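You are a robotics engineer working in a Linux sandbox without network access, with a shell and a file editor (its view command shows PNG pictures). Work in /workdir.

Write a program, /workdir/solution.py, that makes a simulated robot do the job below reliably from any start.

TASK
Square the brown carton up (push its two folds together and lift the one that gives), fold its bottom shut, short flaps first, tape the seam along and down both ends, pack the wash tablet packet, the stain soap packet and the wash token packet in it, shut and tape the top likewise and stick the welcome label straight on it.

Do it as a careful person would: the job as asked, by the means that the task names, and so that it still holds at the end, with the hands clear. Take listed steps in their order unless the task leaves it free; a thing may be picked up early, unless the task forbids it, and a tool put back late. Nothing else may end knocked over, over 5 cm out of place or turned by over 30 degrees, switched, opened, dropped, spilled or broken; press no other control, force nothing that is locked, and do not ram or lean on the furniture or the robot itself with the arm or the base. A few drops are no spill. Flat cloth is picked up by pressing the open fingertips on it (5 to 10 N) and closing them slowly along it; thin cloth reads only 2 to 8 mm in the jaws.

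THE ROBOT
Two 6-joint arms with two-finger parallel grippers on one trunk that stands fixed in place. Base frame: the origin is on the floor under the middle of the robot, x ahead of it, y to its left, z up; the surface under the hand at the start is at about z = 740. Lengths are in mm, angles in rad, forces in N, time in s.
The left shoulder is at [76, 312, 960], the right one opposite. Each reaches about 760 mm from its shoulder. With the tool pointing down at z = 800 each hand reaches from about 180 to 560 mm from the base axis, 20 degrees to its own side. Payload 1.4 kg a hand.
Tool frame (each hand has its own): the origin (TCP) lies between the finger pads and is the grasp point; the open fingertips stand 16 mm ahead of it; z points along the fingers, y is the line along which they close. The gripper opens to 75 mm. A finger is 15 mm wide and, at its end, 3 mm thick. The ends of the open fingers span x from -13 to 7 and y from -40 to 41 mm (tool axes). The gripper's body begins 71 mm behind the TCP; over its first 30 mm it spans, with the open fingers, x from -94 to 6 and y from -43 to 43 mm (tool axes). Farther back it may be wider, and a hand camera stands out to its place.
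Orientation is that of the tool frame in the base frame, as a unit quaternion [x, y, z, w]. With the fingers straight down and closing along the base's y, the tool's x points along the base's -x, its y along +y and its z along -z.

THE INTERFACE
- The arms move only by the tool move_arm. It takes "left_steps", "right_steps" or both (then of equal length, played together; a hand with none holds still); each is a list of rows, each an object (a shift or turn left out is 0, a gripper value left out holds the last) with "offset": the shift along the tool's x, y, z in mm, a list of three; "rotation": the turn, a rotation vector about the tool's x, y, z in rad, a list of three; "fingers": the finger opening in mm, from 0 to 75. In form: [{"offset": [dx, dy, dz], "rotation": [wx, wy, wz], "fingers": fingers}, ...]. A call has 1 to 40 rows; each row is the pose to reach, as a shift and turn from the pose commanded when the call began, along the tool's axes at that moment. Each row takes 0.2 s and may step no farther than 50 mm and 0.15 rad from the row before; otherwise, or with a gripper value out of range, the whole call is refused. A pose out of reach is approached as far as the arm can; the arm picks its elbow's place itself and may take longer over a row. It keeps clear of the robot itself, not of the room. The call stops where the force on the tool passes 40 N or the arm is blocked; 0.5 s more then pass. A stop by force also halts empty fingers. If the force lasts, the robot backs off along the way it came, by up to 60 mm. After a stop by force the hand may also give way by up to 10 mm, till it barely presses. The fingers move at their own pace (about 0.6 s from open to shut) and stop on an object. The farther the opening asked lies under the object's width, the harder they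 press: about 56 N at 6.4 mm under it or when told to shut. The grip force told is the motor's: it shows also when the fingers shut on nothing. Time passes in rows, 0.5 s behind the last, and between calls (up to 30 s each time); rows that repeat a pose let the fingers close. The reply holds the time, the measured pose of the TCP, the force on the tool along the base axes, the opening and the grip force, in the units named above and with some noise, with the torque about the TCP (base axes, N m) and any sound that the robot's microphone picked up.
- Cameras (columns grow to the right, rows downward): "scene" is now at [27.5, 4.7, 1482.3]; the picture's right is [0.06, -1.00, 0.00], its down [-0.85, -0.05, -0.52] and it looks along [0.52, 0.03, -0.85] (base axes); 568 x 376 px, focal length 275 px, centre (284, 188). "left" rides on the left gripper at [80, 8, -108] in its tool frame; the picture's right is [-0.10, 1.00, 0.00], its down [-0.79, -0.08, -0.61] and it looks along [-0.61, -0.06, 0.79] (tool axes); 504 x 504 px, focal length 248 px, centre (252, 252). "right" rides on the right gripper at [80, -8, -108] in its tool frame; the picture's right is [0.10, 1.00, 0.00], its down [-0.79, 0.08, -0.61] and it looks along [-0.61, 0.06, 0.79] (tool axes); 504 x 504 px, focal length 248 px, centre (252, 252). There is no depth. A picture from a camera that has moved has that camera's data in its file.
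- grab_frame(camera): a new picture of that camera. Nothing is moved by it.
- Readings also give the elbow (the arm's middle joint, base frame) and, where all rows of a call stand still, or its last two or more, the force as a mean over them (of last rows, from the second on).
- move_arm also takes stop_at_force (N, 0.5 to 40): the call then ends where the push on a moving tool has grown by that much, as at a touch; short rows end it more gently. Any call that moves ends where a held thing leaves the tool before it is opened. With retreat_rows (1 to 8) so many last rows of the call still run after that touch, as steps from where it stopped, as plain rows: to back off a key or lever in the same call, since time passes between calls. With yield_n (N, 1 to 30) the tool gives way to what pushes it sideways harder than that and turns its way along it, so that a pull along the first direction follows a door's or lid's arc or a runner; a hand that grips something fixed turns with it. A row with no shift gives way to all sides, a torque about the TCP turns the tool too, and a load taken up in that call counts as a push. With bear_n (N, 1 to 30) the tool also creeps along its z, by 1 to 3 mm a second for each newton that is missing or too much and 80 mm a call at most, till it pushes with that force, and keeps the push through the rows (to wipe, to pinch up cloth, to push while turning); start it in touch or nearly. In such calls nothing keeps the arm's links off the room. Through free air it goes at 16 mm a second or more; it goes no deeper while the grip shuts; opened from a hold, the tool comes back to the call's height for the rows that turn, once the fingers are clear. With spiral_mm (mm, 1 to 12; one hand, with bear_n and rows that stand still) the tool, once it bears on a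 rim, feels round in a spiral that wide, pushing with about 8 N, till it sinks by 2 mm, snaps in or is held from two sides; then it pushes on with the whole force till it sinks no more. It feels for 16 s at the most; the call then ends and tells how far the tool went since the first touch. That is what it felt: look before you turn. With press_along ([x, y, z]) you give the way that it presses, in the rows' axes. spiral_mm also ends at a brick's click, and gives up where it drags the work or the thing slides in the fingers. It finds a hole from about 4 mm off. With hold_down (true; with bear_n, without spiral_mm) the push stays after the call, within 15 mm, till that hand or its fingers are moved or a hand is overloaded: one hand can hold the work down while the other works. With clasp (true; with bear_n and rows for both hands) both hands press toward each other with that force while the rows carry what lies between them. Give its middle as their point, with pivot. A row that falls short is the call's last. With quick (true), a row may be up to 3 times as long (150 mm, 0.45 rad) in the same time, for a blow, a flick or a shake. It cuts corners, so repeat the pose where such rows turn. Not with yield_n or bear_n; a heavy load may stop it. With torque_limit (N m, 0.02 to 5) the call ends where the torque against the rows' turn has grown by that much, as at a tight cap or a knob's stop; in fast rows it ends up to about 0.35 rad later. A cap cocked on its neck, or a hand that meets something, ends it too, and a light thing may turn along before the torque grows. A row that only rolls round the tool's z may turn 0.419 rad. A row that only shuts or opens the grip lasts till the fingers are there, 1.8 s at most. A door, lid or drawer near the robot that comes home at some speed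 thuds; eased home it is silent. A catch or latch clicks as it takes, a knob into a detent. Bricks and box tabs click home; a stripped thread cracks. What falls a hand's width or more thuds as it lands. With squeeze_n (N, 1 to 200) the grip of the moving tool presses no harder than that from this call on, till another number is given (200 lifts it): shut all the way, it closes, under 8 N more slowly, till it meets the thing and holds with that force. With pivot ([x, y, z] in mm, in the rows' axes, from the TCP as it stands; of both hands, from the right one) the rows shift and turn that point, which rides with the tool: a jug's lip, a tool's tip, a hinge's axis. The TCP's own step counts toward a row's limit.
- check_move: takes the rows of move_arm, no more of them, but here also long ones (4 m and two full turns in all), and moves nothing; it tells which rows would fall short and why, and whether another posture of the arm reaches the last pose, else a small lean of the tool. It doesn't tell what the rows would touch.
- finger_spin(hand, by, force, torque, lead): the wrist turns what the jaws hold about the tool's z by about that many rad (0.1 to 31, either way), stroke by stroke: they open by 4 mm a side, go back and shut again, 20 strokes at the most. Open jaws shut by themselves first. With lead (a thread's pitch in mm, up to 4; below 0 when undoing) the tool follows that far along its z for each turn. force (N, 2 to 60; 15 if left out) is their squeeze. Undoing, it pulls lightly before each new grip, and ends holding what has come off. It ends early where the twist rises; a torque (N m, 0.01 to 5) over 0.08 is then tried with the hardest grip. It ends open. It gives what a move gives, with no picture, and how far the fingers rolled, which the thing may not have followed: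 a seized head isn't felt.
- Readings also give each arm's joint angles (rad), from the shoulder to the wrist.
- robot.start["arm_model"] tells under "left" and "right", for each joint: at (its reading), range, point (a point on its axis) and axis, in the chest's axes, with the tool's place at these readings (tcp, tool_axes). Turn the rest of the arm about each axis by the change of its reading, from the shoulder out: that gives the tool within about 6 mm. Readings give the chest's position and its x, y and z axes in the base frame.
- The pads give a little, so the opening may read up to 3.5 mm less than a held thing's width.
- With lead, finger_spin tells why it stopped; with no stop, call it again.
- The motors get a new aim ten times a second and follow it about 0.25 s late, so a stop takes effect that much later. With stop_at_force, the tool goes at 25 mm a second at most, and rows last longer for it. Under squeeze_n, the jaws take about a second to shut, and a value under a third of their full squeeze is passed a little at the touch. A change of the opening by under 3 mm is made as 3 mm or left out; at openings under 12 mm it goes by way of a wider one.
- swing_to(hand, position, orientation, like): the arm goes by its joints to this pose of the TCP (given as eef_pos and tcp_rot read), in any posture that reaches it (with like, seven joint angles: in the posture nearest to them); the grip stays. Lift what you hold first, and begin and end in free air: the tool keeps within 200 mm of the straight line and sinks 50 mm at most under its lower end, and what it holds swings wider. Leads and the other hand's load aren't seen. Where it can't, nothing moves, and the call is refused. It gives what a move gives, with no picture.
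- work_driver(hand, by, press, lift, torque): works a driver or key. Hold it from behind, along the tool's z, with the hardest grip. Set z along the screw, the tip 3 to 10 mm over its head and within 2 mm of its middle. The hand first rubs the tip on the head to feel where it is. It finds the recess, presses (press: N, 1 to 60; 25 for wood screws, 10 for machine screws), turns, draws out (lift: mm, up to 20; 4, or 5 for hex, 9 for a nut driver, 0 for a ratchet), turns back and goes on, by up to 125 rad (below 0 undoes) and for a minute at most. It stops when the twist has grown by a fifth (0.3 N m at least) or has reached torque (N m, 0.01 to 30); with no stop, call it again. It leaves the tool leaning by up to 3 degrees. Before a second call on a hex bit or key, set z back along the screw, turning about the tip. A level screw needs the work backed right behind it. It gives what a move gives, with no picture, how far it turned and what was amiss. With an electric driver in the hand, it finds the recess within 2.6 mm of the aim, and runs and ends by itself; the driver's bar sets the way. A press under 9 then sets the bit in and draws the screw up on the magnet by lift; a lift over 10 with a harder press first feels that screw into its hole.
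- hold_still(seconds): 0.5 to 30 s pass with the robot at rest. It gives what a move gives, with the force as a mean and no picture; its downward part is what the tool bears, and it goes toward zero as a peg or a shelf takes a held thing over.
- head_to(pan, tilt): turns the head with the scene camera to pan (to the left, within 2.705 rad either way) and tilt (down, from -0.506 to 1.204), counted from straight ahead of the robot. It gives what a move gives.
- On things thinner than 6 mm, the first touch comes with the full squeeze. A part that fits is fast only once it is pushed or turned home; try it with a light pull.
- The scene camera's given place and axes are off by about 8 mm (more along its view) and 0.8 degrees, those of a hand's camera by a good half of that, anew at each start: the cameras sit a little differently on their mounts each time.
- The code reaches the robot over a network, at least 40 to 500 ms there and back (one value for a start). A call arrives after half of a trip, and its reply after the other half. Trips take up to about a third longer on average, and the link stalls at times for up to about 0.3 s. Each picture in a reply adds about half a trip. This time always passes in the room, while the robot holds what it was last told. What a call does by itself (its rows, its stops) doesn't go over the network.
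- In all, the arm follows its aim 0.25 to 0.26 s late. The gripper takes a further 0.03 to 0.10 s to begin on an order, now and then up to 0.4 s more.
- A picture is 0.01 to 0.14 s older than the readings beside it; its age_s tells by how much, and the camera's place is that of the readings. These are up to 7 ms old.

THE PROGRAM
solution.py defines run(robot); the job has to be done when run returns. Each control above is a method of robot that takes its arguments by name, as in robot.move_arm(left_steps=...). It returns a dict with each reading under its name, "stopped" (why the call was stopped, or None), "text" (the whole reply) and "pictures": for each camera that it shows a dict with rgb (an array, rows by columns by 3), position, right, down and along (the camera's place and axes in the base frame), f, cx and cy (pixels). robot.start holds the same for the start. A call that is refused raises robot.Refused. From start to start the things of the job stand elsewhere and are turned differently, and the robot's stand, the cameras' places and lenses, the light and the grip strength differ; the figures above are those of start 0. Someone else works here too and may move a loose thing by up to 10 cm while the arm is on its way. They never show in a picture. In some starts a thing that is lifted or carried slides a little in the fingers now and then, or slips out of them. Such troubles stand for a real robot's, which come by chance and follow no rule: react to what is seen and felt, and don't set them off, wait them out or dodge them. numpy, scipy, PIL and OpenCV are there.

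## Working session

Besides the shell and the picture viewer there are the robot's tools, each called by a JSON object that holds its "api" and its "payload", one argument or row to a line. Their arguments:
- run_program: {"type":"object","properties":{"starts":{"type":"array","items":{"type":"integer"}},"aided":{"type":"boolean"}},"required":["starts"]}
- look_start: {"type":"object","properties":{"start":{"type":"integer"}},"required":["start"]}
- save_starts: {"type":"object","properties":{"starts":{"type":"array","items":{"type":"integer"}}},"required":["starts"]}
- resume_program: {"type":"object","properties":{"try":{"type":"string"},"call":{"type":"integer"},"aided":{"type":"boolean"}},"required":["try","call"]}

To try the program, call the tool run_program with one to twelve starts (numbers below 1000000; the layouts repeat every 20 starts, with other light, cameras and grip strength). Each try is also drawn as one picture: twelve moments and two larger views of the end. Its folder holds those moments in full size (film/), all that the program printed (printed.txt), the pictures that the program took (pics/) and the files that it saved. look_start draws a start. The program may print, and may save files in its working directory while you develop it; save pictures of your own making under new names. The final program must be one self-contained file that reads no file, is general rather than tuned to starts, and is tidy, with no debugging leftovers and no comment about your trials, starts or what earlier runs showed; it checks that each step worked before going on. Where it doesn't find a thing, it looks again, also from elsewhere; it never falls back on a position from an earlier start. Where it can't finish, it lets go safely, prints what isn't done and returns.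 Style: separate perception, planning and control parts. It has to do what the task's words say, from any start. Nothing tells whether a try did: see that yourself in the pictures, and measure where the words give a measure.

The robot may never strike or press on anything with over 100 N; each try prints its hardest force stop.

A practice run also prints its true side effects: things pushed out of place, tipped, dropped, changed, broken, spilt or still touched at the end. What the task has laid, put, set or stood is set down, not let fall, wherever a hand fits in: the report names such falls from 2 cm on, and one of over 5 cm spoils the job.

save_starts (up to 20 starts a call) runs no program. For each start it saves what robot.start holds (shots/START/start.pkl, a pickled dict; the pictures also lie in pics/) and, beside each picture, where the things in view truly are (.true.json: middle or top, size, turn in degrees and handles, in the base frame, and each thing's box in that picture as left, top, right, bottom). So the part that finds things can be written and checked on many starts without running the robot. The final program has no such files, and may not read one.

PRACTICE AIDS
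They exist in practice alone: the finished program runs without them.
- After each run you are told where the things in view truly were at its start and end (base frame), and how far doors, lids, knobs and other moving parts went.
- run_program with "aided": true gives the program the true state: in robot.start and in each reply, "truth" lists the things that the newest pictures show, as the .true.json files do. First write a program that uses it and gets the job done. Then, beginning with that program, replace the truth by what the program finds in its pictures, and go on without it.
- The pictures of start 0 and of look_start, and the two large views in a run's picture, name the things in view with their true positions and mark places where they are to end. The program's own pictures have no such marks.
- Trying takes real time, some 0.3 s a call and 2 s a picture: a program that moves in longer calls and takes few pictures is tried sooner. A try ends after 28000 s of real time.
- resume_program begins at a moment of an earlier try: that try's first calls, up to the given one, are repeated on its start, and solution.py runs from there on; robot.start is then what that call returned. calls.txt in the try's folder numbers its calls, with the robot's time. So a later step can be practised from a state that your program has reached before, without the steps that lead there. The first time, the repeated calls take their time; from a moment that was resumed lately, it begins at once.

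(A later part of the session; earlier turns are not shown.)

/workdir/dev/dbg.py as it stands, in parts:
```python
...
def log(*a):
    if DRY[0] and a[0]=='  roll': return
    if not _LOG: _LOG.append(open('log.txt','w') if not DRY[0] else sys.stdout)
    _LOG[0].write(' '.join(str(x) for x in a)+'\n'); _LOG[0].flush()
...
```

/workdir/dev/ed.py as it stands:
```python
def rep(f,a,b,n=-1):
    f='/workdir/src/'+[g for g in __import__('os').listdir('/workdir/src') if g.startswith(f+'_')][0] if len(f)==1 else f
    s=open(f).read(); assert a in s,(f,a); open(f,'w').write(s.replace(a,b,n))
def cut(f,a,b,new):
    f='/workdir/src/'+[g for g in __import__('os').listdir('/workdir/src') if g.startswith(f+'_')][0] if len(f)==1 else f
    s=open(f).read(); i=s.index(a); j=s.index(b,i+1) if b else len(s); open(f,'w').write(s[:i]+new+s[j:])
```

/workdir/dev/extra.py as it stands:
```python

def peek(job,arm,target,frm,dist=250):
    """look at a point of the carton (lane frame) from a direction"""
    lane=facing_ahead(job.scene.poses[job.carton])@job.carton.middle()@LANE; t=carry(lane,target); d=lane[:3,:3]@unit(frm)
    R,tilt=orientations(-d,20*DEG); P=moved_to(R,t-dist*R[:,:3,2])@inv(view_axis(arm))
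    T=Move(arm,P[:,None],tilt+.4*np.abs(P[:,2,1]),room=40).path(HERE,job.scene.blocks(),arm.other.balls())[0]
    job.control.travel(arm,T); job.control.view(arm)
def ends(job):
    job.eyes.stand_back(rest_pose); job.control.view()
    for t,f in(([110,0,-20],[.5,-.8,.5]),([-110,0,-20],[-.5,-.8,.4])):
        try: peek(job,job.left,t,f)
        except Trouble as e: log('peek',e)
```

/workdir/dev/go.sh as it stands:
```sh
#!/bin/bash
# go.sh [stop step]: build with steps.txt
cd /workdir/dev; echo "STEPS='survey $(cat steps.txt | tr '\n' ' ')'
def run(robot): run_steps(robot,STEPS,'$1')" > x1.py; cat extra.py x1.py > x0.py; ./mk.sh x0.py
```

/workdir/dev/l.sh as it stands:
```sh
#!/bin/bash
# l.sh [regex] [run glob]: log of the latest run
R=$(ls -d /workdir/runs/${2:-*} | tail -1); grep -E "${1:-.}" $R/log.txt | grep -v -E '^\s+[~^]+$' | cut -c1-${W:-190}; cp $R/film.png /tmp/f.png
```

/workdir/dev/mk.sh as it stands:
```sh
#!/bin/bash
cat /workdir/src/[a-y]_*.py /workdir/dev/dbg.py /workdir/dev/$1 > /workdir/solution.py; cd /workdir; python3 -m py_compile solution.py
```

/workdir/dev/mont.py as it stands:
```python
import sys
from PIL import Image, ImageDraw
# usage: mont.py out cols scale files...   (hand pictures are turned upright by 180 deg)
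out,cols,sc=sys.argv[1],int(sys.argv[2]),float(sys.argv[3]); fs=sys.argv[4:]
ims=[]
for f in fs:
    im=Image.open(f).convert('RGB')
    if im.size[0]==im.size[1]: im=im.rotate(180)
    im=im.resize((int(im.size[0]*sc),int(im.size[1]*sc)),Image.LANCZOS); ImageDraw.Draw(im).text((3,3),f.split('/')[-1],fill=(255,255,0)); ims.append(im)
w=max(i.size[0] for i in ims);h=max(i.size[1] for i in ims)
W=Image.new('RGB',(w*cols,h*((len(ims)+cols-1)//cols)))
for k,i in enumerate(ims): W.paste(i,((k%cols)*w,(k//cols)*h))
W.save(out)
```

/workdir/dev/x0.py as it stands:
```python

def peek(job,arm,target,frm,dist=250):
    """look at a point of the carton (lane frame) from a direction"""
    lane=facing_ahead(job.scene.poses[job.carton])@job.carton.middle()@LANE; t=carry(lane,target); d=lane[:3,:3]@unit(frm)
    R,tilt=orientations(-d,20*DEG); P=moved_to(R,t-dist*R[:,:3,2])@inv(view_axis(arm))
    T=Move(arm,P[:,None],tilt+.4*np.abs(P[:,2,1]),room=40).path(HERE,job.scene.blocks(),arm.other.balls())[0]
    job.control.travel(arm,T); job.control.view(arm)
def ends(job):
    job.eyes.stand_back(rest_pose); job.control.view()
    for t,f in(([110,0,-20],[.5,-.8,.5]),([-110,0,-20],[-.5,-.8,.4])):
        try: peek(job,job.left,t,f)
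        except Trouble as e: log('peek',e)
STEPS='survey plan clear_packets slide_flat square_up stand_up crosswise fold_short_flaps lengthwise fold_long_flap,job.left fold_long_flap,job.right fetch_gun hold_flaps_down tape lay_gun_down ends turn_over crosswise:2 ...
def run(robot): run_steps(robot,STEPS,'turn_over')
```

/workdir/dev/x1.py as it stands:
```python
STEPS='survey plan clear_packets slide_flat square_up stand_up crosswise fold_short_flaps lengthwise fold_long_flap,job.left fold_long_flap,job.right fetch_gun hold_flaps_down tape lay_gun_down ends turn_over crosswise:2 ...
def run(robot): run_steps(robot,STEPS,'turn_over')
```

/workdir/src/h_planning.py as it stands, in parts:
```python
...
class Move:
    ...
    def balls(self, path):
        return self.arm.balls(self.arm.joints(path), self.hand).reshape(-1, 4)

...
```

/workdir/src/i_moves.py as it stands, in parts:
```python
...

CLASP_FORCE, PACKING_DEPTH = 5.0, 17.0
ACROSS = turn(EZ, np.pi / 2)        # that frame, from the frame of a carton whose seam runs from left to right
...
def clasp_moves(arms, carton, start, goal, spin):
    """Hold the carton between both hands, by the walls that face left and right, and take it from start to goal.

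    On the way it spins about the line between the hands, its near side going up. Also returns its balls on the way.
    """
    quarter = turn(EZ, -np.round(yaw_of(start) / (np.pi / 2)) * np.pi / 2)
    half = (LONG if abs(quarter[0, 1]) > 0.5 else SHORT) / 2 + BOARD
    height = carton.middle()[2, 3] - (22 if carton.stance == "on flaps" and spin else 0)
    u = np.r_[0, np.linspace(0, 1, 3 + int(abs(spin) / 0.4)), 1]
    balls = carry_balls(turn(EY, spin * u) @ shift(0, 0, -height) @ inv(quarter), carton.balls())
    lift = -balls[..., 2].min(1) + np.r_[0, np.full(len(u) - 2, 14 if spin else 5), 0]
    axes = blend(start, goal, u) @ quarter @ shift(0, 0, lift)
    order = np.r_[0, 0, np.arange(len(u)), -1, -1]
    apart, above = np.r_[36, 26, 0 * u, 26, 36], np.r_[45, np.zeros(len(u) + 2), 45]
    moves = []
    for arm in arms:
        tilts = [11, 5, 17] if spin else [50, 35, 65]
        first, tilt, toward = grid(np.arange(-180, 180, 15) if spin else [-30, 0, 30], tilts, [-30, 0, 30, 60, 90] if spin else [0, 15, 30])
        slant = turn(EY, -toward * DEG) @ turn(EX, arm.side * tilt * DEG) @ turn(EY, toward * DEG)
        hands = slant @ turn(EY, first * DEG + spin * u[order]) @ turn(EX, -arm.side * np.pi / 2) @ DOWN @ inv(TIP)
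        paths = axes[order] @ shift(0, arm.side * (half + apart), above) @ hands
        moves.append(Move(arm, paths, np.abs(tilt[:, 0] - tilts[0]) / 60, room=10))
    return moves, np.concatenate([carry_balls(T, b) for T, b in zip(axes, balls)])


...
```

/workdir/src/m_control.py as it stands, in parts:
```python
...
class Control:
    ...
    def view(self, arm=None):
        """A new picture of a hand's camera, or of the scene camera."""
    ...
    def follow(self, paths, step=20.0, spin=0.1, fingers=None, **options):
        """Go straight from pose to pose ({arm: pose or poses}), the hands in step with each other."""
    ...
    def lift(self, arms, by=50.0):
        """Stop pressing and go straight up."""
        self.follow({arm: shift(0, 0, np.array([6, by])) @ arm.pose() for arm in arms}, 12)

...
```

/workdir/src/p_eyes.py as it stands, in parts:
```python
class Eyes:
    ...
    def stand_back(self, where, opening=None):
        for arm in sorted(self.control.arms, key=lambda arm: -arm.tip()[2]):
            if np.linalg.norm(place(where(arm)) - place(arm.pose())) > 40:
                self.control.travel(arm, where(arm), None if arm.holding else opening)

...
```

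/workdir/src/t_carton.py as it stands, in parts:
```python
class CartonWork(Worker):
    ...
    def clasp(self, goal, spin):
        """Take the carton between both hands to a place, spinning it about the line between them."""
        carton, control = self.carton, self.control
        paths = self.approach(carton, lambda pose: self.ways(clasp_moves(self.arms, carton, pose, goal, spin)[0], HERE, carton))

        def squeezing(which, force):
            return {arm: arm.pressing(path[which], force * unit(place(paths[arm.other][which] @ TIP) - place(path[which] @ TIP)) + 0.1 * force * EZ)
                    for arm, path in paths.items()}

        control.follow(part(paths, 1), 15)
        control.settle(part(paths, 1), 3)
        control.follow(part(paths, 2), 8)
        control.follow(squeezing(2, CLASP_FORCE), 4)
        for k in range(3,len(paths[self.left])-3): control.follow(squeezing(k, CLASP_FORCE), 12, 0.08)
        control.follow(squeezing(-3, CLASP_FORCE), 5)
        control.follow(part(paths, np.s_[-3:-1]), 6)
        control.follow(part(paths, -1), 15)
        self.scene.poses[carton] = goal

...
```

{"api": "resume_program", "payload": {
  "try": "067_start12",
  "call": 332,
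  "aided": true
}}

```text
start 12: the program ran to its end; ended at 663 s after 50 calls; force stops 0; side effects: none; picture: runs/069_start12/film.png
truly, at the start (base frame, mm): brown carton middle [425.0, 180.0, 742.0], turned -101.0 degrees; wash tablet packet middle [461.0, 400.0, 758.0], turned -92.0 degrees; brown carton inside top [381.0, 189.0, 818.0], turned -101.0 degrees; stain soap packet middle [345.0, 424.0, 755.0], turned 143.0 degrees; wash token packet middle [207.0, 299.0, 755.0], turned 116.0 degrees; welcome label middle [547.0, -224.0, 815.0], turned -82.0 degrees; brown carton back bottom flap middle [308.0, 50.0, 751.0], turned to 0.0 degrees (shut 90.0, open 0.0); brown carton left bottom flap middle [348.0, 231.0, 748.0], turned to 0.0 degrees (shut 90.0, open 0.0); brown carton back wall middle [395.0, 33.0, 751.0], turned to 178.0 degrees (shut 90.0, open 0.0); brown carton front bottom flap middle [338.0, 197.0, 742.0], turned to 0.0 degrees (shut 90.0, open 0.0); brown carton left wall middle [432.0, 214.0, 748.0], turned to 2.0 degrees (shut 90.0, open 0.0); brown carton back top flap middle [482.0, 15.0, 751.0], turned to 0.0 degrees (shut 90.0, open 0.0); brown carton left top flap middle [515.0, 197.0, 748.0], turned to 0.0 degrees (shut 90.0, open 0.0); brown carton front top flap middle [512.0, 162.0, 742.0], turned to 0.0 degrees (shut 90.0, open 0.0); leaflet middle [676.0, 176.0, 873.0], turned -105.0 degrees
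truly, at the end (base frame, mm): brown carton middle [365.0, -48.0, 866.0], turned -5.0 degrees; wash tablet packet middle [447.0, 509.0, 758.0], turned -92.0 degrees; brown carton inside top [372.0, 29.0, 911.0], turned -5.0 degrees; stain soap packet middle [345.0, 424.0, 755.0], turned 143.0 degrees; wash token packet middle [247.0, 421.0, 755.0], turned 116.0 degrees; welcome label middle [547.0, -224.0, 815.0], turned -82.0 degrees; brown carton back bottom flap middle [380.0, 67.0, 917.0], turned to 90.2 degrees (shut 90.0, open 0.0); brown carton back wall middle [383.0, 105.0, 866.0], turned to 91.8 degrees (shut 90.0, open 0.0); brown carton left bottom flap middle [301.0, 34.0, 913.0], turned to 89.9 degrees (shut 90.0, open 0.0); brown carton front bottom flap middle [369.0, -10.0, 917.0], turned to 90.2 degrees (shut 90.0, open 0.0); red tape gun middle [431.0, -412.0, 769.0], turned 52.0 degrees; brown carton left wall middle [263.0, 39.0, 866.0], turned to 88.2 degrees (shut 90.0, open 0.0); brown carton back top flap middle [383.0, 104.0, 778.0], turned to 1.3 degrees (shut 90.0, open 0.0); brown carton front top flap middle [365.0, -47.0, 778.0], turned to 1.1 degrees (shut 90.0, open 0.0); label feeder middle [573.0, -220.0, 777.0], turned -82.0 degrees; brown carton left top flap middle [264.0, 39.0, 782.0], turned to 1.2 degrees (shut 90.0, open 0.0)
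truly, parts that move: brown carton back bottom flap turns from 90 (shut) to 0 (open) degrees: 0 at the start, 0 to 90.2 on the way, 90.2 at the end; brown carton left bottom flap turns from 90 (shut) to 0 (open) degrees: 0 at the start, 0 to 89.9 on the way, 89.9 at the end; brown carton back wall turns from 90 (shut) to 0 (open) degrees: 178 at the start, 91.8 to 178 on the way, 91.8 at the end; brown carton front bottom flap turns from 90 (shut) to 0 (open) degrees: 0 at the start, 0 to 90.2 on the way, 90.2 at the end; brown carton left wall turns from 90 (shut) to 0 (open) degrees: 2 at the start, 2 to 88.2 on the way, 88.2 at the end; brown carton back top flap turns from 90 (shut) to 0 (open) degrees: 0 at the start, -0.8 to 5 on the way, 1.3 at the end; brown carton left top flap turns from 90 (shut) to 0 (open) degrees: 0 at the start, 0 to 1.2 on the way, 1.2 at the end; brown carton front top flap turns from 90 (shut) to 0 (open) degrees: 0 at the start, 0 to 1.3 on the way, 1.1 at the end
```

```bash
cd /workdir/dev; W=110 ./l.sh 'STEP|CK|SEE|FAIL|Trouble|HALT|held|heard|sound|box| r ' | tail -42
```

```text
   #349 t612 r [358 -53 867] lag [ -4 -19 -19] F [-4 -5  0] w 0.0 m0.85
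      box [368  27  -6] z868 tilt1 up179 W88 BB=90 FB=90 LB=90
   #350 t613 r [359 -52 865] lag [ -3 -19 -16] F [-1 -7  2] w 0.0 m0.85
      box [367  28  -5] z866 tilt0 up180 W88 BB=90 FB=90 LB=90
   #351 t616 r [364 -75 864] lag [ 1  1 -2] F [ 2  0 -1] w 0.0 m0.85
      box [368  28  -5] z866 tilt0 up180 W88 BB=90 FB=90 LB=90
   #352 t617 r [362 -85 909] lag [-1  0 -3] F [ 1  2 -1] w 0.0 m0.82
SEE #355 carton 1.61 [367  31  -5] [91 89 91 83 91] err [-1.5  2.9  0.5] z866 W88 BB=90 FB=90 LB=90
   #357 t628 r [359 -85 889] lag [ 1 -2  0] F [ 2  0 -1] w 0.0 m0.28
SEE #360 carton 1.64 [367  31  -4] [91 89 91 84 91] err [-1.   2.6  1.4] z866 W88 BB=90 FB=90 LB=90
   #361 t631 r [360 -75 843] lag [-1 -2 -1] F [ 1 -1  1] w 0.0 m0.29
   #362 t632 r [361 -49 844] lag [-1 -2  0] F [-2 -2  2] w 0.0 m0.32
      box [368  30  -5] z866 tilt0 up180 W88 BB=90 FB=90 LB=90
   #363 t634 r [360 -48 845] lag [  3 -13 -12] F [-1 -5  0] w 0.0 m0.32
      box [368  31  -5] z867 tilt0 up180 W88 BB=90 FB=90 LB=90
   #364 t635 r [360 -47 857] lag [  3 -12 -14] F [ 2 -5 -4] w 0.0 m0.32
      box [368  31  -5] z878 tilt1 up179 W88 BB=90 FB=90 LB=90
   #365 t637 r [359 -47 885] lag [  2 -12 -17] F [-1 -4 -3] w 0.0 m0.39
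      box [375  30  -9] z898 tilt17 up163 W88 BB=90 FB=90 LB=90
   #366 t638 r [359 -47 899] lag [  1 -10 -17] F [-2 -5 -4] w 0.0 m0.48
      box [378  30  -9] z911 tilt36 up144 W88 BB=90 FB=90 LB=90
   #367 t640 r [357 -48 900] lag [ -1 -10 -13] F [-2 -5 -1] w 0.0 m0.49
      box [380  29  -9] z911 tilt40 up140 W88 BB=90 FB=90 LB=90
   #368 t642 r [366 -49 890] lag [  7 -10  -3] F [-1 -8  2] w 0.0 m0.47
      box [383  29  -2] z907 tilt38 up142 W88 BB=90 BT=5 FB=90 LB=90
   #369 t644 r [368 -49 886] lag [  9 -10   1] F [ 0 -7  2] w 0.0 m0.44
      box [386  29   1] z905 tilt37 up143 W88 BB=90 BT=4 FB=90 LB=90
   #370 t645 r [363 -49 889] lag [ 4 -8 -5] F [-1 -6  2] w 0.0 m0.42
      box [384  29  -1] z906 tilt37 up143 W88 BB=90 FB=90 LB=90
   #371 t647 r [362 -49 886] lag [ 2 -8 -6] F [-4 -6  0] w 0.0 m0.39
      box [385  28  -2] z905 tilt38 up142 W88 BB=90 FB=90 LB=90
   #372 t649 r [359 -48 882] lag [-1 -7  8] F [-1 -7  2] w 0.0 m0.32
      box [383  28  -3] z905 tilt37 up143 W88 BB=90 FB=90 LB=90
   #373 t650 r [360 -48 838] lag [ 0 -7 -4] F [-2 -5  0] w 0.0 m0.35
      box [377  29  -6] z874 tilt4 up176 W88 BB=90 FB=90 LB=90
   #374 t651 r [359 -49 829] lag [-1 -8  1] F [-3 -6  3] w 0.0 m0.34
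      box [374  29  -5] z866 tilt0 up180 W88 BB=90 FB=90 LB=90
   #375 t653 r [364 -73 821] lag [-1  1 -3] F [-2  1  2] w 0.0 m0.31
   #376 t655 r [365 -84 866] lag [ 0  1 -2] F [ 1  1 -2] w 0.0 m0.29
   #378 t661 r [ 343 -294 1055] lag [0 2 0] F [ 1  1 -2] w 0.0 m0.35
SEE #381 carton 1.74 [374  31  -4] [90 -3 -1  0 -4] err [-0.5  1.9  0.7] z866 W88 BB=90 FB=90 LB=90
CK turn_over 382
```

```bash
cd /workdir/dev; python3 - <<'E'
from ed import *
rep('i','''    lift = -balls[..., 2].min(1) + np.r_[0, np.full(len(u) - 2, 14 if spin else 5), 0]
''','''    lift = -balls[..., 2].min(1)
    lift[1:-1] = np.minimum(lift[1:-1] + 55, lift.max() + 28) if spin else lift[1:-1] + 6
''')
rep('i','CLASP_FORCE, PACKING_DEPTH = 5.0, 17.0','PACKING_DEPTH = 17.0')
rep('t','CLASP_FORCE','force')
rep('t','''        def squeezing(which, force):''','''        force = 5.0 if carton.stance == "lying" else 9.0        # the open tube would shear under more

        def squeezing(which):''')
rep('t',', force), ','), ')
rep('t','squeezing(k, force)','squeezing(k)') if 'squeezing(k, force)' in open('/workdir/src/t_carton.py').read() else 0
E
grep -n "squeezing" ../src/t_*; ./go.sh turn_over
```

```text
74:        def squeezing(which):
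81:        control.follow(squeezing(2), 4)
82:        for k in range(3,len(paths[self.left])-3): control.follow(squeezing(k), 12, 0.08)
83:        control.follow(squeezing(-3), 5)
```

{"api": "resume_program", "payload": {
  "try": "067_start12",
  "call": 332,
  "aided": true
}}

```text
start 12: the program ran to its end; ended at 670 s after 51 calls; force stops 0; side effects: none; picture: runs/070_start12/film.png
truly, at the start (base frame, mm): brown carton middle [425.0, 180.0, 742.0], turned -101.0 degrees; wash tablet packet middle [461.0, 400.0, 758.0], turned -92.0 degrees; brown carton inside top [381.0, 189.0, 818.0], turned -101.0 degrees; stain soap packet middle [345.0, 424.0, 755.0], turned 143.0 degrees; wash token packet middle [207.0, 299.0, 755.0], turned 116.0 degrees; welcome label middle [547.0, -224.0, 815.0], turned -82.0 degrees; brown carton back bottom flap middle [308.0, 50.0, 751.0], turned to 0.0 degrees (shut 90.0, open 0.0); brown carton left bottom flap middle [348.0, 231.0, 748.0], turned to 0.0 degrees (shut 90.0, open 0.0); brown carton back wall middle [395.0, 33.0, 751.0], turned to 178.0 degrees (shut 90.0, open 0.0); brown carton front bottom flap middle [338.0, 197.0, 742.0], turned to 0.0 degrees (shut 90.0, open 0.0); brown carton left wall middle [432.0, 214.0, 748.0], turned to 2.0 degrees (shut 90.0, open 0.0); brown carton back top flap middle [482.0, 15.0, 751.0], turned to 0.0 degrees (shut 90.0, open 0.0); brown carton left top flap middle [515.0, 197.0, 748.0], turned to 0.0 degrees (shut 90.0, open 0.0); brown carton front top flap middle [512.0, 162.0, 742.0], turned to 0.0 degrees (shut 90.0, open 0.0); leaflet middle [676.0, 176.0, 873.0], turned -105.0 degrees
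truly, at the end (base frame, mm): brown carton middle [330.0, -46.0, 792.0], turned -179.0 degrees; wash tablet packet middle [447.0, 509.0, 758.0], turned -92.0 degrees; brown carton inside top [328.0, 30.0, 748.0], turned -179.0 degrees; stain soap packet middle [345.0, 424.0, 755.0], turned 143.0 degrees; wash token packet middle [247.0, 421.0, 755.0], turned 116.0 degrees; welcome label middle [547.0, -224.0, 815.0], turned -82.0 degrees; brown carton back top flap middle [322.0, 107.0, 881.0], turned to -0.2 degrees (shut 90.0, open 0.0); brown carton front top flap middle [330.0, -46.0, 881.0], turned to 0.9 degrees (shut 90.0, open 0.0); red tape gun middle [431.0, -412.0, 769.0], turned 52.0 degrees; brown carton left top flap middle [437.0, 33.0, 877.0], turned to 1.2 degrees (shut 90.0, open 0.0); brown carton back wall middle [322.0, 107.0, 792.0], turned to 91.7 degrees (shut 90.0, open 0.0); brown carton right top flap middle [214.0, 28.0, 877.0], turned to -0.0 degrees (shut 90.0, open 0.0); label feeder middle [573.0, -220.0, 777.0], turned -82.0 degrees; brown carton left wall middle [437.0, 33.0, 792.0], turned to 88.3 degrees (shut 90.0, open 0.0); brown carton back bottom flap middle [323.0, 69.0, 742.0], turned to 90.2 degrees (shut 90.0, open 0.0); leaflet middle [676.0, 176.0, 873.0], turned -105.0 degrees
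truly, parts that move: brown carton back bottom flap turns from 90 (shut) to 0 (open) degrees: 0 at the start, 0 to 90.2 on the way, 90.2 at the end; brown carton left bottom flap turns from 90 (shut) to 0 (open) degrees: 0 at the start, 0 to 89.9 on the way, 89.9 at the end; brown carton back wall turns from 90 (shut) to 0 (open) degrees: 178 at the start, 91.7 to 178 on the way, 91.7 at the end; brown carton front bottom flap turns from 90 (shut) to 0 (open) degrees: 0 at the start, 0 to 90.2 on the way, 90.2 at the end; brown carton left wall turns from 90 (shut) to 0 (open) degrees: 2 at the start, 2 to 88.3 on the way, 88.3 at the end; brown carton back top flap turns from 90 (shut) to 0 (open) degrees: 0 at the start, -0.8 to 0 on the way, -0.2 at the end; brown carton left top flap turns from 90 (shut) to 0 (open) degrees: 0 at the start, 0 to 1.2 on the way, 1.2 at the end; brown carton front top flap turns from 90 (shut) to 0 (open) degrees: 0 at the start, 0 to 1.2 on the way, 0.9 at the end
```

```bash
cd /workdir/dev; W=80 ./l.sh 'STEP|CK|SEE|FAIL|Trouble|HALT|held|heard|sound|box| r ' | tail -34
```

```text
      box [368  28 -10] z866 tilt0 up180 W88 BB=90 FB=90 LB=90
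   #362 t634 r [353 -74 844] lag [ 0 -2 -1] F [0 0 0] w 0.0 m0.41
   #363 t635 r [354 -50 844] lag [-2 -3  0] F [-3 -4  2] w 0.0 m0.44
   #364 t637 r [353 -48 846] lag [ -1 -20 -24] F [-2 -9 -1] w 0.0 m0.44
      box [369  29 -11] z867 tilt0 up180 W88 BB=90 FB=90 LB=90
   #365 t639 r [356 -47 903] lag [  3 -18 -21] F [-1 -9 -1] w 0.0 m0.49
      box [368  31  -9] z921 tilt2 up178 W88 BB=90 FB=90 LB=90
   #366 t640 r [352 -46 916] lag [ -1 -16 -23] F [-2 -8 -1] w 0.0 m0.45
      box [374  29 -10] z936 tilt21 up159 W88 BB=90 FB=90 LB=90
   #367 t642 r [350 -46 917] lag [ -4 -14 -19] F [-5 -8  0] w 0.0 m0.42
      box [377  29 -11] z934 tilt41 up139 W88 BB=90 FB=90 LB=90
   #368 t644 r [353 -46 921] lag [ -1 -13 -13] F [ 2 -9 -1] w 0.0 m0.38
      box [380  30 -22] z921 tilt31 up120 W88 BB=90 FB=90 LB=90
   #369 t646 r [359 -46 922] lag [  4 -12  -9] F [-2 -9  1] w 0.0 m0.36
      box [377  31 -37] z917 tilt14 up101 W88 BB=90 FB=90 LB=90
   #370 t647 r [362 -47 922] lag [  7 -12  -7] F [ 0 -8  0] w 0.0 m0.35
      box [ 377   30 -143] z915 tilt11 up82 W88 BB=90 FB=90 LB=90
   #371 t649 r [360 -47 920] lag [  4 -12  -8] F [ -2 -10   0] w 0.0 m0.32
      box [ 372   27 -175] z873 tilt28 up62 W88 BB=90 FB=90 LB=90
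   #372 t651 r [359 -47 921] lag [  2 -11  -5] F [-4 -6 -1] w 0.0 m0.29
      box [ 356   27 -179] z873 tilt43 up43 W88 BB=90 FB=90 LB=90
   #373 t653 r [359 -47 917] lag [  2 -11  -1] F [-5 -8  2] w 0.0 m0.27
      box [ 341   28 -180] z874 tilt25 up25 W88 BB=90 FB=90 LB=90
   #374 t654 r [362 -46 887] lag [  4 -11   1] F [-1 -8  1] w 0.0 m0.26
      box [ 339   29 -180] z848 tilt18 up18 W88 BB=90 FB=90 LB=90
   #375 t658 r [359 -47 830] lag [  1 -12  -2] F [-2 -8  0] w 0.0 m0.26
      box [327  31 179] z801 tilt4 up4 W88 BB=90 FB=90 LB=90
   #376 t660 r [363 -74 820] lag [-3 -1 -4] F [ 0  0 -1] w 0.0 m0.27
      box [ 326   30 -179] z792 tilt0 up0 W88 BB=90 FB=90 LB=90
   #377 t661 r [365 -83 867] lag [-1  1 -2] F [ 1  2 -2] w 0.0 m0.26
   #379 t667 r [ 343 -297 1055] lag [ 1  0 -1] F [1 0 0] w 0.0 m0.35
      box [ 326   31 -179] z792 tilt0 up0 W88 BB=90
SEE #382 carton 1.92 [326  31   1] [87 -2  4  1 -3] err [ 0.5  0.5 -0.1] z792 W8
CK turn_over 383
```

```bash
cd /workdir/dev; python3 - <<'E'
from ed import *
rep('t','''        for k in range(3,len(paths[self.left])-3): control.follow(squeezing(k), 12, 0.08)
''','''        control.follow(squeezing(np.s_[3:-3]), 12, 0.08)
''')
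E
./go.sh pack,TOKENS
```

```text
(no output)
```

{"api": "resume_program", "payload": {
  "try": "070_start12",
  "call": 383,
  "aided": true
}}

```text
start 12: the program ran to its end; ended at 803 s after 78 calls; force stops 0; side effects: none; picture: runs/071_start12/film.png
truly, at the start (base frame, mm): brown carton middle [425.0, 180.0, 742.0], turned -101.0 degrees; wash tablet packet middle [461.0, 400.0, 758.0], turned -92.0 degrees; brown carton inside top [381.0, 189.0, 818.0], turned -101.0 degrees; stain soap packet middle [345.0, 424.0, 755.0], turned 143.0 degrees; wash token packet middle [207.0, 299.0, 755.0], turned 116.0 degrees; welcome label middle [547.0, -224.0, 815.0], turned -82.0 degrees; brown carton back bottom flap middle [308.0, 50.0, 751.0], turned to 0.0 degrees (shut 90.0, open 0.0); brown carton left bottom flap middle [348.0, 231.0, 748.0], turned to 0.0 degrees (shut 90.0, open 0.0); brown carton back wall middle [395.0, 33.0, 751.0], turned to 178.0 degrees (shut 90.0, open 0.0); brown carton front bottom flap middle [338.0, 197.0, 742.0], turned to 0.0 degrees (shut 90.0, open 0.0); brown carton left wall middle [432.0, 214.0, 748.0], turned to 2.0 degrees (shut 90.0, open 0.0); brown carton back top flap middle [482.0, 15.0, 751.0], turned to 0.0 degrees (shut 90.0, open 0.0); brown carton left top flap middle [515.0, 197.0, 748.0], turned to 0.0 degrees (shut 90.0, open 0.0); brown carton front top flap middle [512.0, 162.0, 742.0], turned to 0.0 degrees (shut 90.0, open 0.0); leaflet middle [676.0, 176.0, 873.0], turned -105.0 degrees
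truly, at the end (base frame, mm): brown carton middle [457.0, -14.0, 792.0], turned -90.0 degrees; wash tablet packet middle [340.0, -16.0, 765.0], turned 90.0 degrees; brown carton inside top [380.0, -14.0, 748.0], turned -90.0 degrees; stain soap packet middle [410.0, -17.0, 762.0], turned 89.0 degrees; wash token packet middle [399.0, -13.0, 792.0], turned 90.0 degrees; welcome label middle [547.0, -224.0, 815.0], turned -82.0 degrees; brown carton front top flap middle [456.0, -14.0, 881.0], turned to 0.9 degrees (shut 90.0, open 0.0); brown carton back top flap middle [303.0, -18.0, 881.0], turned to -0.7 degrees (shut 90.0, open 0.0); brown carton left top flap middle [380.0, 95.0, 877.0], turned to 1.2 degrees (shut 90.0, open 0.0); brown carton right top flap middle [380.0, -128.0, 877.0], turned to -0.0 degrees (shut 90.0, open 0.0); brown carton back wall middle [303.0, -18.0, 792.0], turned to 91.7 degrees (shut 90.0, open 0.0); brown carton left wall middle [380.0, 96.0, 792.0], turned to 88.3 degrees (shut 90.0, open 0.0); brown carton right wall middle [380.0, -128.0, 792.0], turned to 88.3 degrees (shut 90.0, open 0.0); brown carton front bottom flap middle [419.0, -14.0, 742.0], turned to 90.1 degrees (shut 90.0, open 0.0); brown carton back bottom flap middle [341.0, -18.0, 742.0], turned to 90.1 degrees (shut 90.0, open 0.0); brown carton left bottom flap middle [381.0, 58.0, 746.0], turned to 89.8 degrees (shut 90.0, open 0.0)
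truly, parts that move: brown carton back bottom flap turns from 90 (shut) to 0 (open) degrees: 0 at the start, 0 to 90.2 on the way, 90.1 at the end; brown carton left bottom flap turns from 90 (shut) to 0 (open) degrees: 0 at the start, 0 to 89.9 on the way, 89.8 at the end; brown carton back wall turns from 90 (shut) to 0 (open) degrees: 178 at the start, 91.7 to 178 on the way, 91.7 at the end; brown carton front bottom flap turns from 90 (shut) to 0 (open) degrees: 0 at the start, 0 to 90.2 on the way, 90.1 at the end; brown carton left wall turns from 90 (shut) to 0 (open) degrees: 2 at the start, 2 to 88.3 on the way, 88.3 at the end; brown carton back top flap turns from 90 (shut) to 0 (open) degrees: 0 at the start, -0.8 to 0 on the way, -0.7 at the end; brown carton left top flap turns from 90 (shut) to 0 (open) degrees: 0 at the start, 0 to 1.2 on the way, 1.2 at the end; brown carton front top flap turns from 90 (shut) to 0 (open) degrees: 0 at the start, 0 to 1.2 on the way, 0.9 at the end
```

```bash
cd /workdir/dev; W=130 ./l.sh 'STEP|CK|SEE|FAIL|Trouble|HALT|held|heard|sound|box' | awk '!/box|held/||(++n%2==0)'
```

```text
STEP crosswise:2
SEE #386 carton 1.94 [324  32   2] [88  0  7  5 -2] err [-1.5  1.3  0.4] z792 W88 BB=90 LB=90 RB=90
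      box [ 326   31 -179] z792 tilt0 up0 W88 BB=90 LB=90 RB=90
      box [383 -16 -90] z794 tilt1 up1 W88 BB=90 LB=90 RB=90
      box [383 -16 -89] z792 tilt0 up0 W88 RB=90
SEE #397 carton 1.89 [384 -14  92] [90 -4  1  4  0] err [1.1 1.9 1.1] z792 W88 LB=90 RB=90
CK crosswise:2 398
STEP pack,TABLETS
SEE #401 wash tablet packet 1.95 [442 512  88] err [-5.1  3.1  0.4]
      box [383 -16 -89] z792 tilt0 up0 W88 FB=90 LB=90 RB=90
SEE #408 carton 1.97 [381 -15  91] [89  0  0  1  1] err [-2.   1.2  0.2] z792 W88 BB=90 FB=90 LB=90 RB=90
      box [383 -16 -89] z792 tilt0 up0 W88 BB=90 FB=90 LB=90
      box [383 -16 -89] z792 tilt0 up0 W88 BB=90 FB=90 LB=90 RB=90
      held err [ 1.1  2.6 -3.9] yaw 90.0 tilt 4
      box [383 -16 -89] z792 tilt0 up0 W88 BB=90 FB=90 LB=90
SEE #420 carton 1.98 [382 -13  91] [88  0  1  1  0] err [-1.2  2.7  0.4] z792 W88 BB=90 FB=90 LB=90
CK pack,TABLETS 421
STEP pack,SOAP
SEE #424 stain soap packet 1.91 [339 427 143] err [-6.2  3.3  0.4]
      held err [ 5.8 -2.1 -0.6] yaw 143.0 tilt 0
      held err [-1.2 -3.5  1.8] yaw 87.0 tilt 23
SEE #431 carton 1.95 [382 -12  91] [88  0  2  1  0] err [-0.7  3.8  0.3] z792 W88 BB=90 FB=90 LB=90 RB=90
      held err [-0.7 -3.4  1.7] yaw 87.0 tilt 22
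      held err [-0.4 -3.5  1.3] yaw 90.0 tilt 15
      box [380 -16 -90] z792 tilt0 up0 W88 BB=90 FB=90 LB=90 RB=90
SEE #440 carton 1.98 [379 -13  91] [88  0  2  1  0] err [-0.8  3.4  0.7] z792 W88 BB=90 FB=90 LB=90 RB=90
CK pack,SOAP 441
STEP pack,TOKENS
SEE #444 wash token packet 2.00 [241 423 116] err [-6.4  2.2  0.1]
      box [380 -16 -90] z792 tilt0 up0 W88 FB=90 LB=90 RB=90
      held err [-0.5 -2.2  2.5] yaw 88.0 tilt 17
SEE #451 carton 1.98 [378 -12  91] [88  0  2  0  0] err [-1.5  3.9  0.6] z792 W88 BB=90 FB=90 LB=90 RB=90
      held err [ 1.  -1.6  1.8] yaw 88.0 tilt 17
      held err [ 0.2 -2.7  1.9] yaw 90.0 tilt 9
      held err [ 0.3 -4.   1.5] yaw 90.0 tilt 9
SEE #460 carton 1.97 [379 -14  91] [89  0  1  0  1] err [-1.   2.3  0.8] z792 W88 BB=90 FB=90 LB=90
CK pack,TOKENS 461
```

```bash
cd /workdir/dev; ./go.sh
```

```text
(no output)
```

{"api": "resume_program", "payload": {
  "try": "071_start12",
  "call": 461,
  "aided": true
}}

```text
start 12: the program ran to its end; ended at 1094 s after 177 calls; force stops 0; side effects: none; picture: runs/072_start12/film.png
truly, at the start (base frame, mm): brown carton middle [425.0, 180.0, 742.0], turned -101.0 degrees; wash tablet packet middle [461.0, 400.0, 758.0], turned -92.0 degrees; brown carton inside top [381.0, 189.0, 818.0], turned -101.0 degrees; stain soap packet middle [345.0, 424.0, 755.0], turned 143.0 degrees; wash token packet middle [207.0, 299.0, 755.0], turned 116.0 degrees; welcome label middle [547.0, -224.0, 815.0], turned -82.0 degrees; brown carton back bottom flap middle [308.0, 50.0, 751.0], turned to 0.0 degrees (shut 90.0, open 0.0); brown carton left bottom flap middle [348.0, 231.0, 748.0], turned to 0.0 degrees (shut 90.0, open 0.0); brown carton back wall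 middle [395.0, 33.0, 751.0], turned to 178.0 degrees (shut 90.0, open 0.0); brown carton front bottom flap middle [338.0, 197.0, 742.0], turned to 0.0 degrees (shut 90.0, open 0.0); brown carton left wall middle [432.0, 214.0, 748.0], turned to 2.0 degrees (shut 90.0, open 0.0); brown carton back top flap middle [482.0, 15.0, 751.0], turned to 0.0 degrees (shut 90.0, open 0.0); brown carton left top flap middle [515.0, 197.0, 748.0], turned to 0.0 degrees (shut 90.0, open 0.0); brown carton front top flap middle [512.0, 162.0, 742.0], turned to 0.0 degrees (shut 90.0, open 0.0); leaflet middle [676.0, 176.0, 873.0], turned -105.0 degrees
truly, at the end (base frame, mm): brown carton middle [446.0, 40.0, 792.0], turned -42.0 degrees; welcome label middle [547.0, -224.0, 815.0], turned -82.0 degrees; brown carton left top flap middle [342.0, 32.0, 839.0], turned to 90.0 degrees (shut 90.0, open 0.0); brown carton left wall middle [313.0, 56.0, 792.0], turned to 88.2 degrees (shut 90.0, open 0.0); brown carton front top flap middle [420.0, 12.0, 843.0], turned to 90.3 degrees (shut 90.0, open 0.0); brown carton back top flap middle [372.0, -49.0, 843.0], turned to 90.3 degrees (shut 90.0, open 0.0); brown carton back wall middle [346.0, -77.0, 792.0], turned to 91.8 degrees (shut 90.0, open 0.0); red tape gun middle [435.0, -409.0, 769.0], turned 53.0 degrees; leaflet middle [676.0, 176.0, 873.0], turned -105.0 degrees; label feeder middle [573.0, -220.0, 777.0], turned -82.0 degrees
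truly, parts that move: brown carton back bottom flap turns from 90 (shut) to 0 (open) degrees: 0 at the start, 0 to 90.2 on the way, 90 at the end; brown carton left bottom flap turns from 90 (shut) to 0 (open) degrees: 0 at the start, 0 to 89.9 on the way, 89.8 at the end; brown carton back wall turns from 90 (shut) to 0 (open) degrees: 178 at the start, 91.7 to 178 on the way, 91.8 at the end; brown carton front bottom flap turns from 90 (shut) to 0 (open) degrees: 0 at the start, 0 to 90.2 on the way, 90 at the end; brown carton left wall turns from 90 (shut) to 0 (open) degrees: 2 at the start, 2 to 88.3 on the way, 88.2 at the end; brown carton back top flap turns from 90 (shut) to 0 (open) degrees: 0 at the start, -0.9 to 90.3 on the way, 90.3 at the end; brown carton left top flap turns from 90 (shut) to 0 (open) degrees: 0 at the start, 0 to 163.5 on the way, 90 at the end; brown carton front top flap turns from 90 (shut) to 0 (open) degrees: 0 at the start, 0 to 90.3 on the way, 90.3 at the end
```

```bash
cd /workdir/dev; W=130 ./l.sh 'STEP|SEE|FAIL|Trouble|HALT|heard|sound|CK'; W=60 ./l.sh roll | sed 's/np.float64.*//' | paste - - - | cut -c1-200
```

```text
STEP fold_short_flaps:2
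SEE #466 carton 1.86 [376 -15  91] [88 -1 -1  4 -1] err [-3.3  1.5  0.7] z792 W88 FB=90 LB=90 RB=90
   HALT stopped in row 1 (left hand): the held thing left the tool; the commanded pose is now the measured one
SEE #482 carton 1.92 [380 -14  92] [90 -4 91  3 92] err [0.3 2.  1.2] z792 W88 LT=90 RB=90 RT=88
CK fold_short_flaps:2 483
STEP lengthwise:2
SEE #486 carton 1.95 [378 -13  91] [88 -1 89  2 87] err [-1.5  3.5  0.2] z792 W88 BB=90 FB=90 LT=90 RB=90 RT=88
SEE #497 carton 1.76 [387 -16 135] [87 -1 90  1 87] err [0.  1.7 0.6] z792 W88 LT=90 RB=90 RT=88
CK lengthwise:2 498
STEP fold_long_flap,job.left:2
SEE #503 carton 1.74 [384 -15 135] [90 -1 90 -1 87] err [-2.6  2.4  1.2] z792 W88 BB=90 FB=90 LT=90 RB=90 RT=88
SEE #523 carton 1.79 [383 -13 137] [88 -2 90 48 88] err [-0.2  3.   0.5] z792 W88 BB=90 FB=90 FT=46 LT=90 RB=90 RT=88
CK fold_long_flap,job.left:2 524
STEP fold_long_flap,job.right:2
SEE #530 carton 1.87 [380 -16 138] [89  1 90 47 88] err [-2.7  0.4  0.9] z792 W88 BB=90 FB=90 FT=46 LT=90 RB=90 RT=88
SEE #551 carton 1.79 [384 -11 137] [88 49 90 47 88] err [-2.2  0.8  0.7] z792 W88 BT=46 FT=46 LT=90 RT=88
CK fold_long_flap,job.right:2 552
STEP fetch_gun:2
SEE #555 tape gun 1.49 [ 434 -413   53] err [ 3.2 -1.4  0.9]
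SEE #558 tape gun 1.60 [ 435 -411   53] err [4.2 0.7 1.2]
CK fetch_gun:2 565
STEP hold_flaps_down:2
SEE #568 carton 1.75 [382 -10 137] [87 46 92 42 88] err [-4.4  1.7  0.6] z792 W88 BT=46 FT=46 LT=90 RB=90 RT=88
SEE #575 carton 1.64 [383 -11 137] [89 93 92 87 88] err [-7.1  4.2  0.5] z792 W88 BT=90 FT=90 LT=90 RB=90 RT=90
CK hold_flaps_down:2 576
STEP tape:2
   #581 t987 r [ 530 -119  978] lag [ 21 -19  15] F [ 2 -4 -3] w 21.9 m0.54 ('heard', 'rip')
   #587 t997 r [ 475  -67 1043] lag [ 9  2 37] F [4 0 0] w 21.9 m0.70 ('heard', 'snap, rip')
   #588 t999 r [ 448  -42 1041] lag [14  3 52] F [4 0 0] w 21.9 m0.62 ('heard', 'rip')
   #589 t1000 r [ 421  -16 1039] lag [14  4 55] F [1 0 1] w 21.9 m0.57 ('heard', 'rip')
   #594 t1013 r [ 394    7 1034] lag [12  4 56] F [ 0 -1  2] w 21.9 m0.52 ('heard', 'rip')
   #595 t1014 r [ 375   26 1031] lag [12  4 54] F [ 1 -1  2] w 21.9 m0.52 ('heard', 'rip')
   #596 t1016 r [ 354   46 1026] lag [10  4 50] F [1 0 1] w 21.9 m0.52 ('heard', 'rip')
   #597 t1018 r [ 335   64 1022] lag [10  3 47] F [1 0 3] w 21.9 m0.53 ('heard', 'rip')
   #598 t1019 r [ 317   82 1017] lag [10  2 44] F [-1 -2  0] w 21.9 m0.55 ('heard', 'rip')
   #599 t1021 r [ 296  100 1013] lag [ 8  2 40] F [ 1 -2 -1] w 21.9 m0.57 ('heard', 'rip')
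   #600 t1022 r [ 278  117 1008] lag [ 7  1 36] F [ 0 -1 -1] w 21.9 m0.55 ('heard', 'rip')
   #602 t1026 r [ 245  148 1002] lag [ 7  0 32] F [ 0 -1  0] w 21.9 m0.55 ('heard', 'rip, rip')
   #604 t1029 r [216 171 974] lag [  5 -10 -14] F [ 0 -6 -4] w 21.9 m0.51 ('heard', 'rip')
   #611 t1039 r [245 147 957] lag [-13  15   7] F [-4  2 -4] w 21.9 m0.35 ('heard', 'snap')
CK tape:2 615
STEP lay_gun_down:2
   HALT right hand out of reach, approached as far as the arm can: row 7 (row 7: the arm would meet the other arm; short by 11.0 m
   HALT right hand out of reach, approached as far as the arm can: row 3 (row 3: the arm would meet the other arm; short by 9.0 mm
SEE #631 tape gun 1.68 [ 474 -345 -143] err [ 39.   63.5 164. ]
CK lay_gun_down:2 632
STEP ends:2
CK ends:2 638
STEP return_gun
FAIL return_gun   File "solution.py", line 1693, in plan
    raise Trouble("the %s hand has no posture for the step" % self.arm.name)
<run_path>.Trouble: the right hand has no posture for the step
  roll [-149.6   -1.9  -40.2] (-147.0, -45, 95, (0, 0))	  roll [-149.    -1.3  -42.3] (-147.0, -45, 95, (0, 0))	  roll [-132.7    0.2  -48.3] (-127.0, -45, 95, (3, 0))
  roll [-132.8    0.7  -47.2] (-127.0, -45, 95.0, (3, 0))	  roll [-132.9    2.4  -33.8] (-127.0, -30, 93.3333333333333	  roll [-132.6    0.   -17. ] (-127.0, -15, 91.6666666666666
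  roll [-130.2   -0.5    1.2] (-127.0, 0, 90.0, (3, 0))	  roll [-122.7   -0.1   17.9] (-124.0, 18, 90, (0, 0))	  roll [-105.     2.6   11.5] (-105, 14, 80, (0, -4))
  roll [-90.9   0.4  10.6] (	  roll [-70.7   0.2  10.6] (	  roll [-70.7   2.    9. ] (
  roll [-52.2  -1.4  10.2] (	  roll [-32.7  -0.7  10.2] (	  roll [-15.4   1.9  10.2] (
  roll [1.8 1.  9.6] (	  roll [19.5 -0.3  9.6] (	  roll [38.9 -0.3  9.6] (
  roll [57.2  0.4  9.2] (	  roll [75.1 -1.3  9.2] (	  roll [95.1  0.4  9.1] (
  roll [122.9   1.7  -0.5] (	  roll [126.6   9.1 -13.7] (130.0, 5, 39, (0, 0))	  roll [127.3   6.1 -20.5] (136.0, -16, 38, (0, 0))
  roll [116.3   4.3 -12.8] (127.0, -14, 38, (-4, 0))	  roll [113.9  -6.7 -13.9] (127.0, -24, 38, (-4, 0))	  roll [113.2  -6.1 -25.7] (127.0, -36, 38, (-4, 0))
  roll [113.9  -2.9 -44. ] (127.0, -48, 38, (-4, 0))	  roll [113.4  -0.1 -49.2] (127.0, -48, 44, (-4, 0))	  roll [113.5   0.3 -49.4] (127.0, -48, 50, (-4, 0))
  roll [169.5  -4.7 -39.7] (160.0, -40, 55, (0, 0))	  roll [170.   -2.4   8.1] (165.0, 10, 55, (0, 0))	
```

View /tmp/f.png

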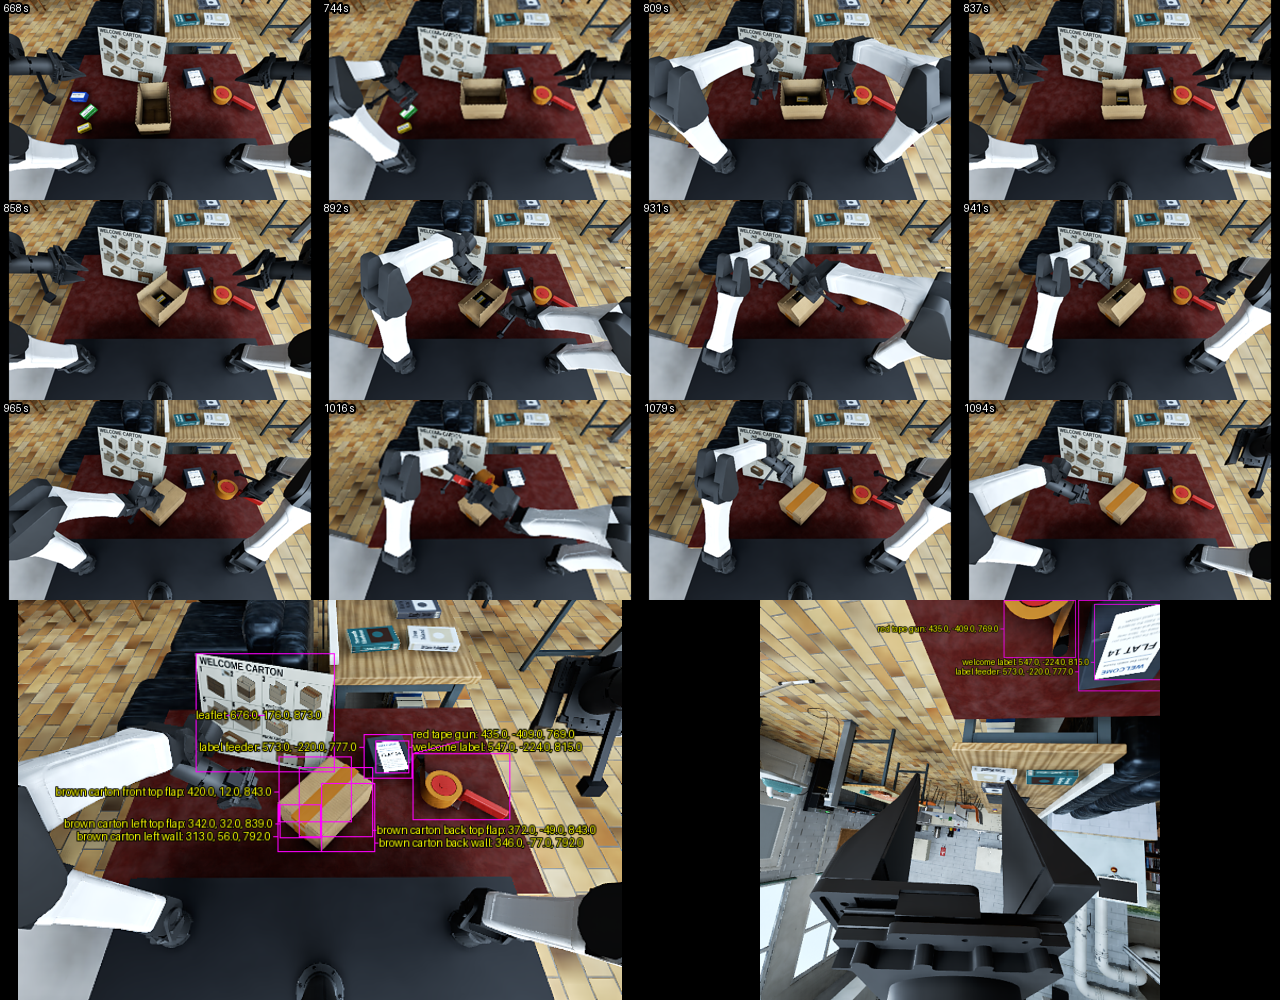

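```bash
cd /workdir/dev; cat >> extra.py <<'E'
def ends2(job):
    job.eyes.stand_back(rest_pose); job.control.view()
    for a,t,f in((job.right,[-110,0,-40],[-.6,.8,.5]),(job.right,[-110,0,-40],[-.8,.2,.8]),(job.left,[110,0,-40],[.6,-.7,.4])):
        try: peek(job,a,t,f,220)
        except Trouble as e: log('peek',e)
E
sed -i 's/ends:2/ends:2 ends2/' steps.txt; ./go.sh ends2
```

```text
(no output)
```

{"api": "resume_program", "payload": {
  "try": "072_start12",
  "call": 638
}}

```text
start 12: the program ran to its end; ended at 1109 s after 9 calls; force stops 0; side effects: none; picture: runs/073_start12/film.png
truly, at the start (base frame, mm): brown carton middle [425.0, 180.0, 742.0], turned -101.0 degrees; wash tablet packet middle [461.0, 400.0, 758.0], turned -92.0 degrees; brown carton inside top [381.0, 189.0, 818.0], turned -101.0 degrees; stain soap packet middle [345.0, 424.0, 755.0], turned 143.0 degrees; wash token packet middle [207.0, 299.0, 755.0], turned 116.0 degrees; welcome label middle [547.0, -224.0, 815.0], turned -82.0 degrees; brown carton back bottom flap middle [308.0, 50.0, 751.0], turned to 0.0 degrees (shut 90.0, open 0.0); brown carton left bottom flap middle [348.0, 231.0, 748.0], turned to 0.0 degrees (shut 90.0, open 0.0); brown carton back wall middle [395.0, 33.0, 751.0], turned to 178.0 degrees (shut 90.0, open 0.0); brown carton front bottom flap middle [338.0, 197.0, 742.0], turned to 0.0 degrees (shut 90.0, open 0.0); brown carton left wall middle [432.0, 214.0, 748.0], turned to 2.0 degrees (shut 90.0, open 0.0); brown carton back top flap middle [482.0, 15.0, 751.0], turned to 0.0 degrees (shut 90.0, open 0.0); brown carton left top flap middle [515.0, 197.0, 748.0], turned to 0.0 degrees (shut 90.0, open 0.0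); brown carton front top flap middle [512.0, 162.0, 742.0], turned to 0.0 degrees (shut 90.0, open 0.0); leaflet middle [676.0, 176.0, 873.0], turned -105.0 degrees
truly, at the end (base frame, mm): brown carton middle [446.0, 40.0, 792.0], turned -42.0 degrees; welcome label middle [547.0, -224.0, 815.0], turned -82.0 degrees; brown carton right top flap middle [450.0, -69.0, 839.0], turned to 90.0 degrees (shut 90.0, open 0.0); brown carton left top flap middle [342.0, 32.0, 839.0], turned to 90.0 degrees (shut 90.0, open 0.0); brown carton left wall middle [313.0, 56.0, 792.0], turned to 88.2 degrees (shut 90.0, open 0.0); brown carton right wall middle [479.0, -94.0, 792.0], turned to 88.2 degrees (shut 90.0, open 0.0); brown carton back top flap middle [372.0, -49.0, 843.0], turned to 90.3 degrees (shut 90.0, open 0.0); brown carton front top flap middle [420.0, 12.0, 843.0], turned to 90.3 degrees (shut 90.0, open 0.0); brown carton back wall middle [346.0, -77.0, 792.0], turned to 91.8 degrees (shut 90.0, open 0.0); label feeder middle [573.0, -220.0, 777.0], turned -82.0 degrees; red tape gun middle [435.0, -409.0, 769.0], turned 53.0 degrees; leaflet middle [676.0, 176.0, 873.0], turned -105.0 degrees
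truly, parts that move: brown carton back bottom flap turns from 90 (shut) to 0 (open) degrees: 0 at the start, 0 to 90.1 on the way, 90 at the end; brown carton left bottom flap turns from 90 (shut) to 0 (open) degrees: 0 at the start, 0 to 89.8 on the way, 89.7 at the end; brown carton back wall turns from 90 (shut) to 0 (open) degrees: 178 at the start, 91.7 to 178 on the way, 91.8 at the end; brown carton front bottom flap turns from 90 (shut) to 0 (open) degrees: 0 at the start, 0 to 90.1 on the way, 90 at the end; brown carton left wall turns from 90 (shut) to 0 (open) degrees: 2 at the start, 2 to 88.3 on the way, 88.2 at the end; brown carton back top flap turns from 90 (shut) to 0 (open) degrees: 0 at the start, -0.9 to 90.3 on the way, 90.3 at the end; brown carton left top flap turns from 90 (shut) to 0 (open) degrees: 0 at the start, 0 to 163.5 on the way, 90 at the end; brown carton front top flap turns from 90 (shut) to 0 (open) degrees: 0 at the start, 0 to 90.3 on the way, 90.3 at the end
```

```bash
cd /workdir/dev; W=130 ./l.sh 'STEP|SEE|FAIL|Trouble|HALT|heard|peek|CK'; ls ../runs/073*/pics/*.png | tail -5; python3 mont.py /tmp/a.png 3 1 $(ls ../runs/073*/pics/*.png | grep -v scene | tail -3)
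```

```text
STEP ends2
CK ends2 647
../runs/073_start12/pics/706_scene.png
../runs/073_start12/pics/708_right.png
../runs/073_start12/pics/710_right.png
../runs/073_start12/pics/712_left.png
```

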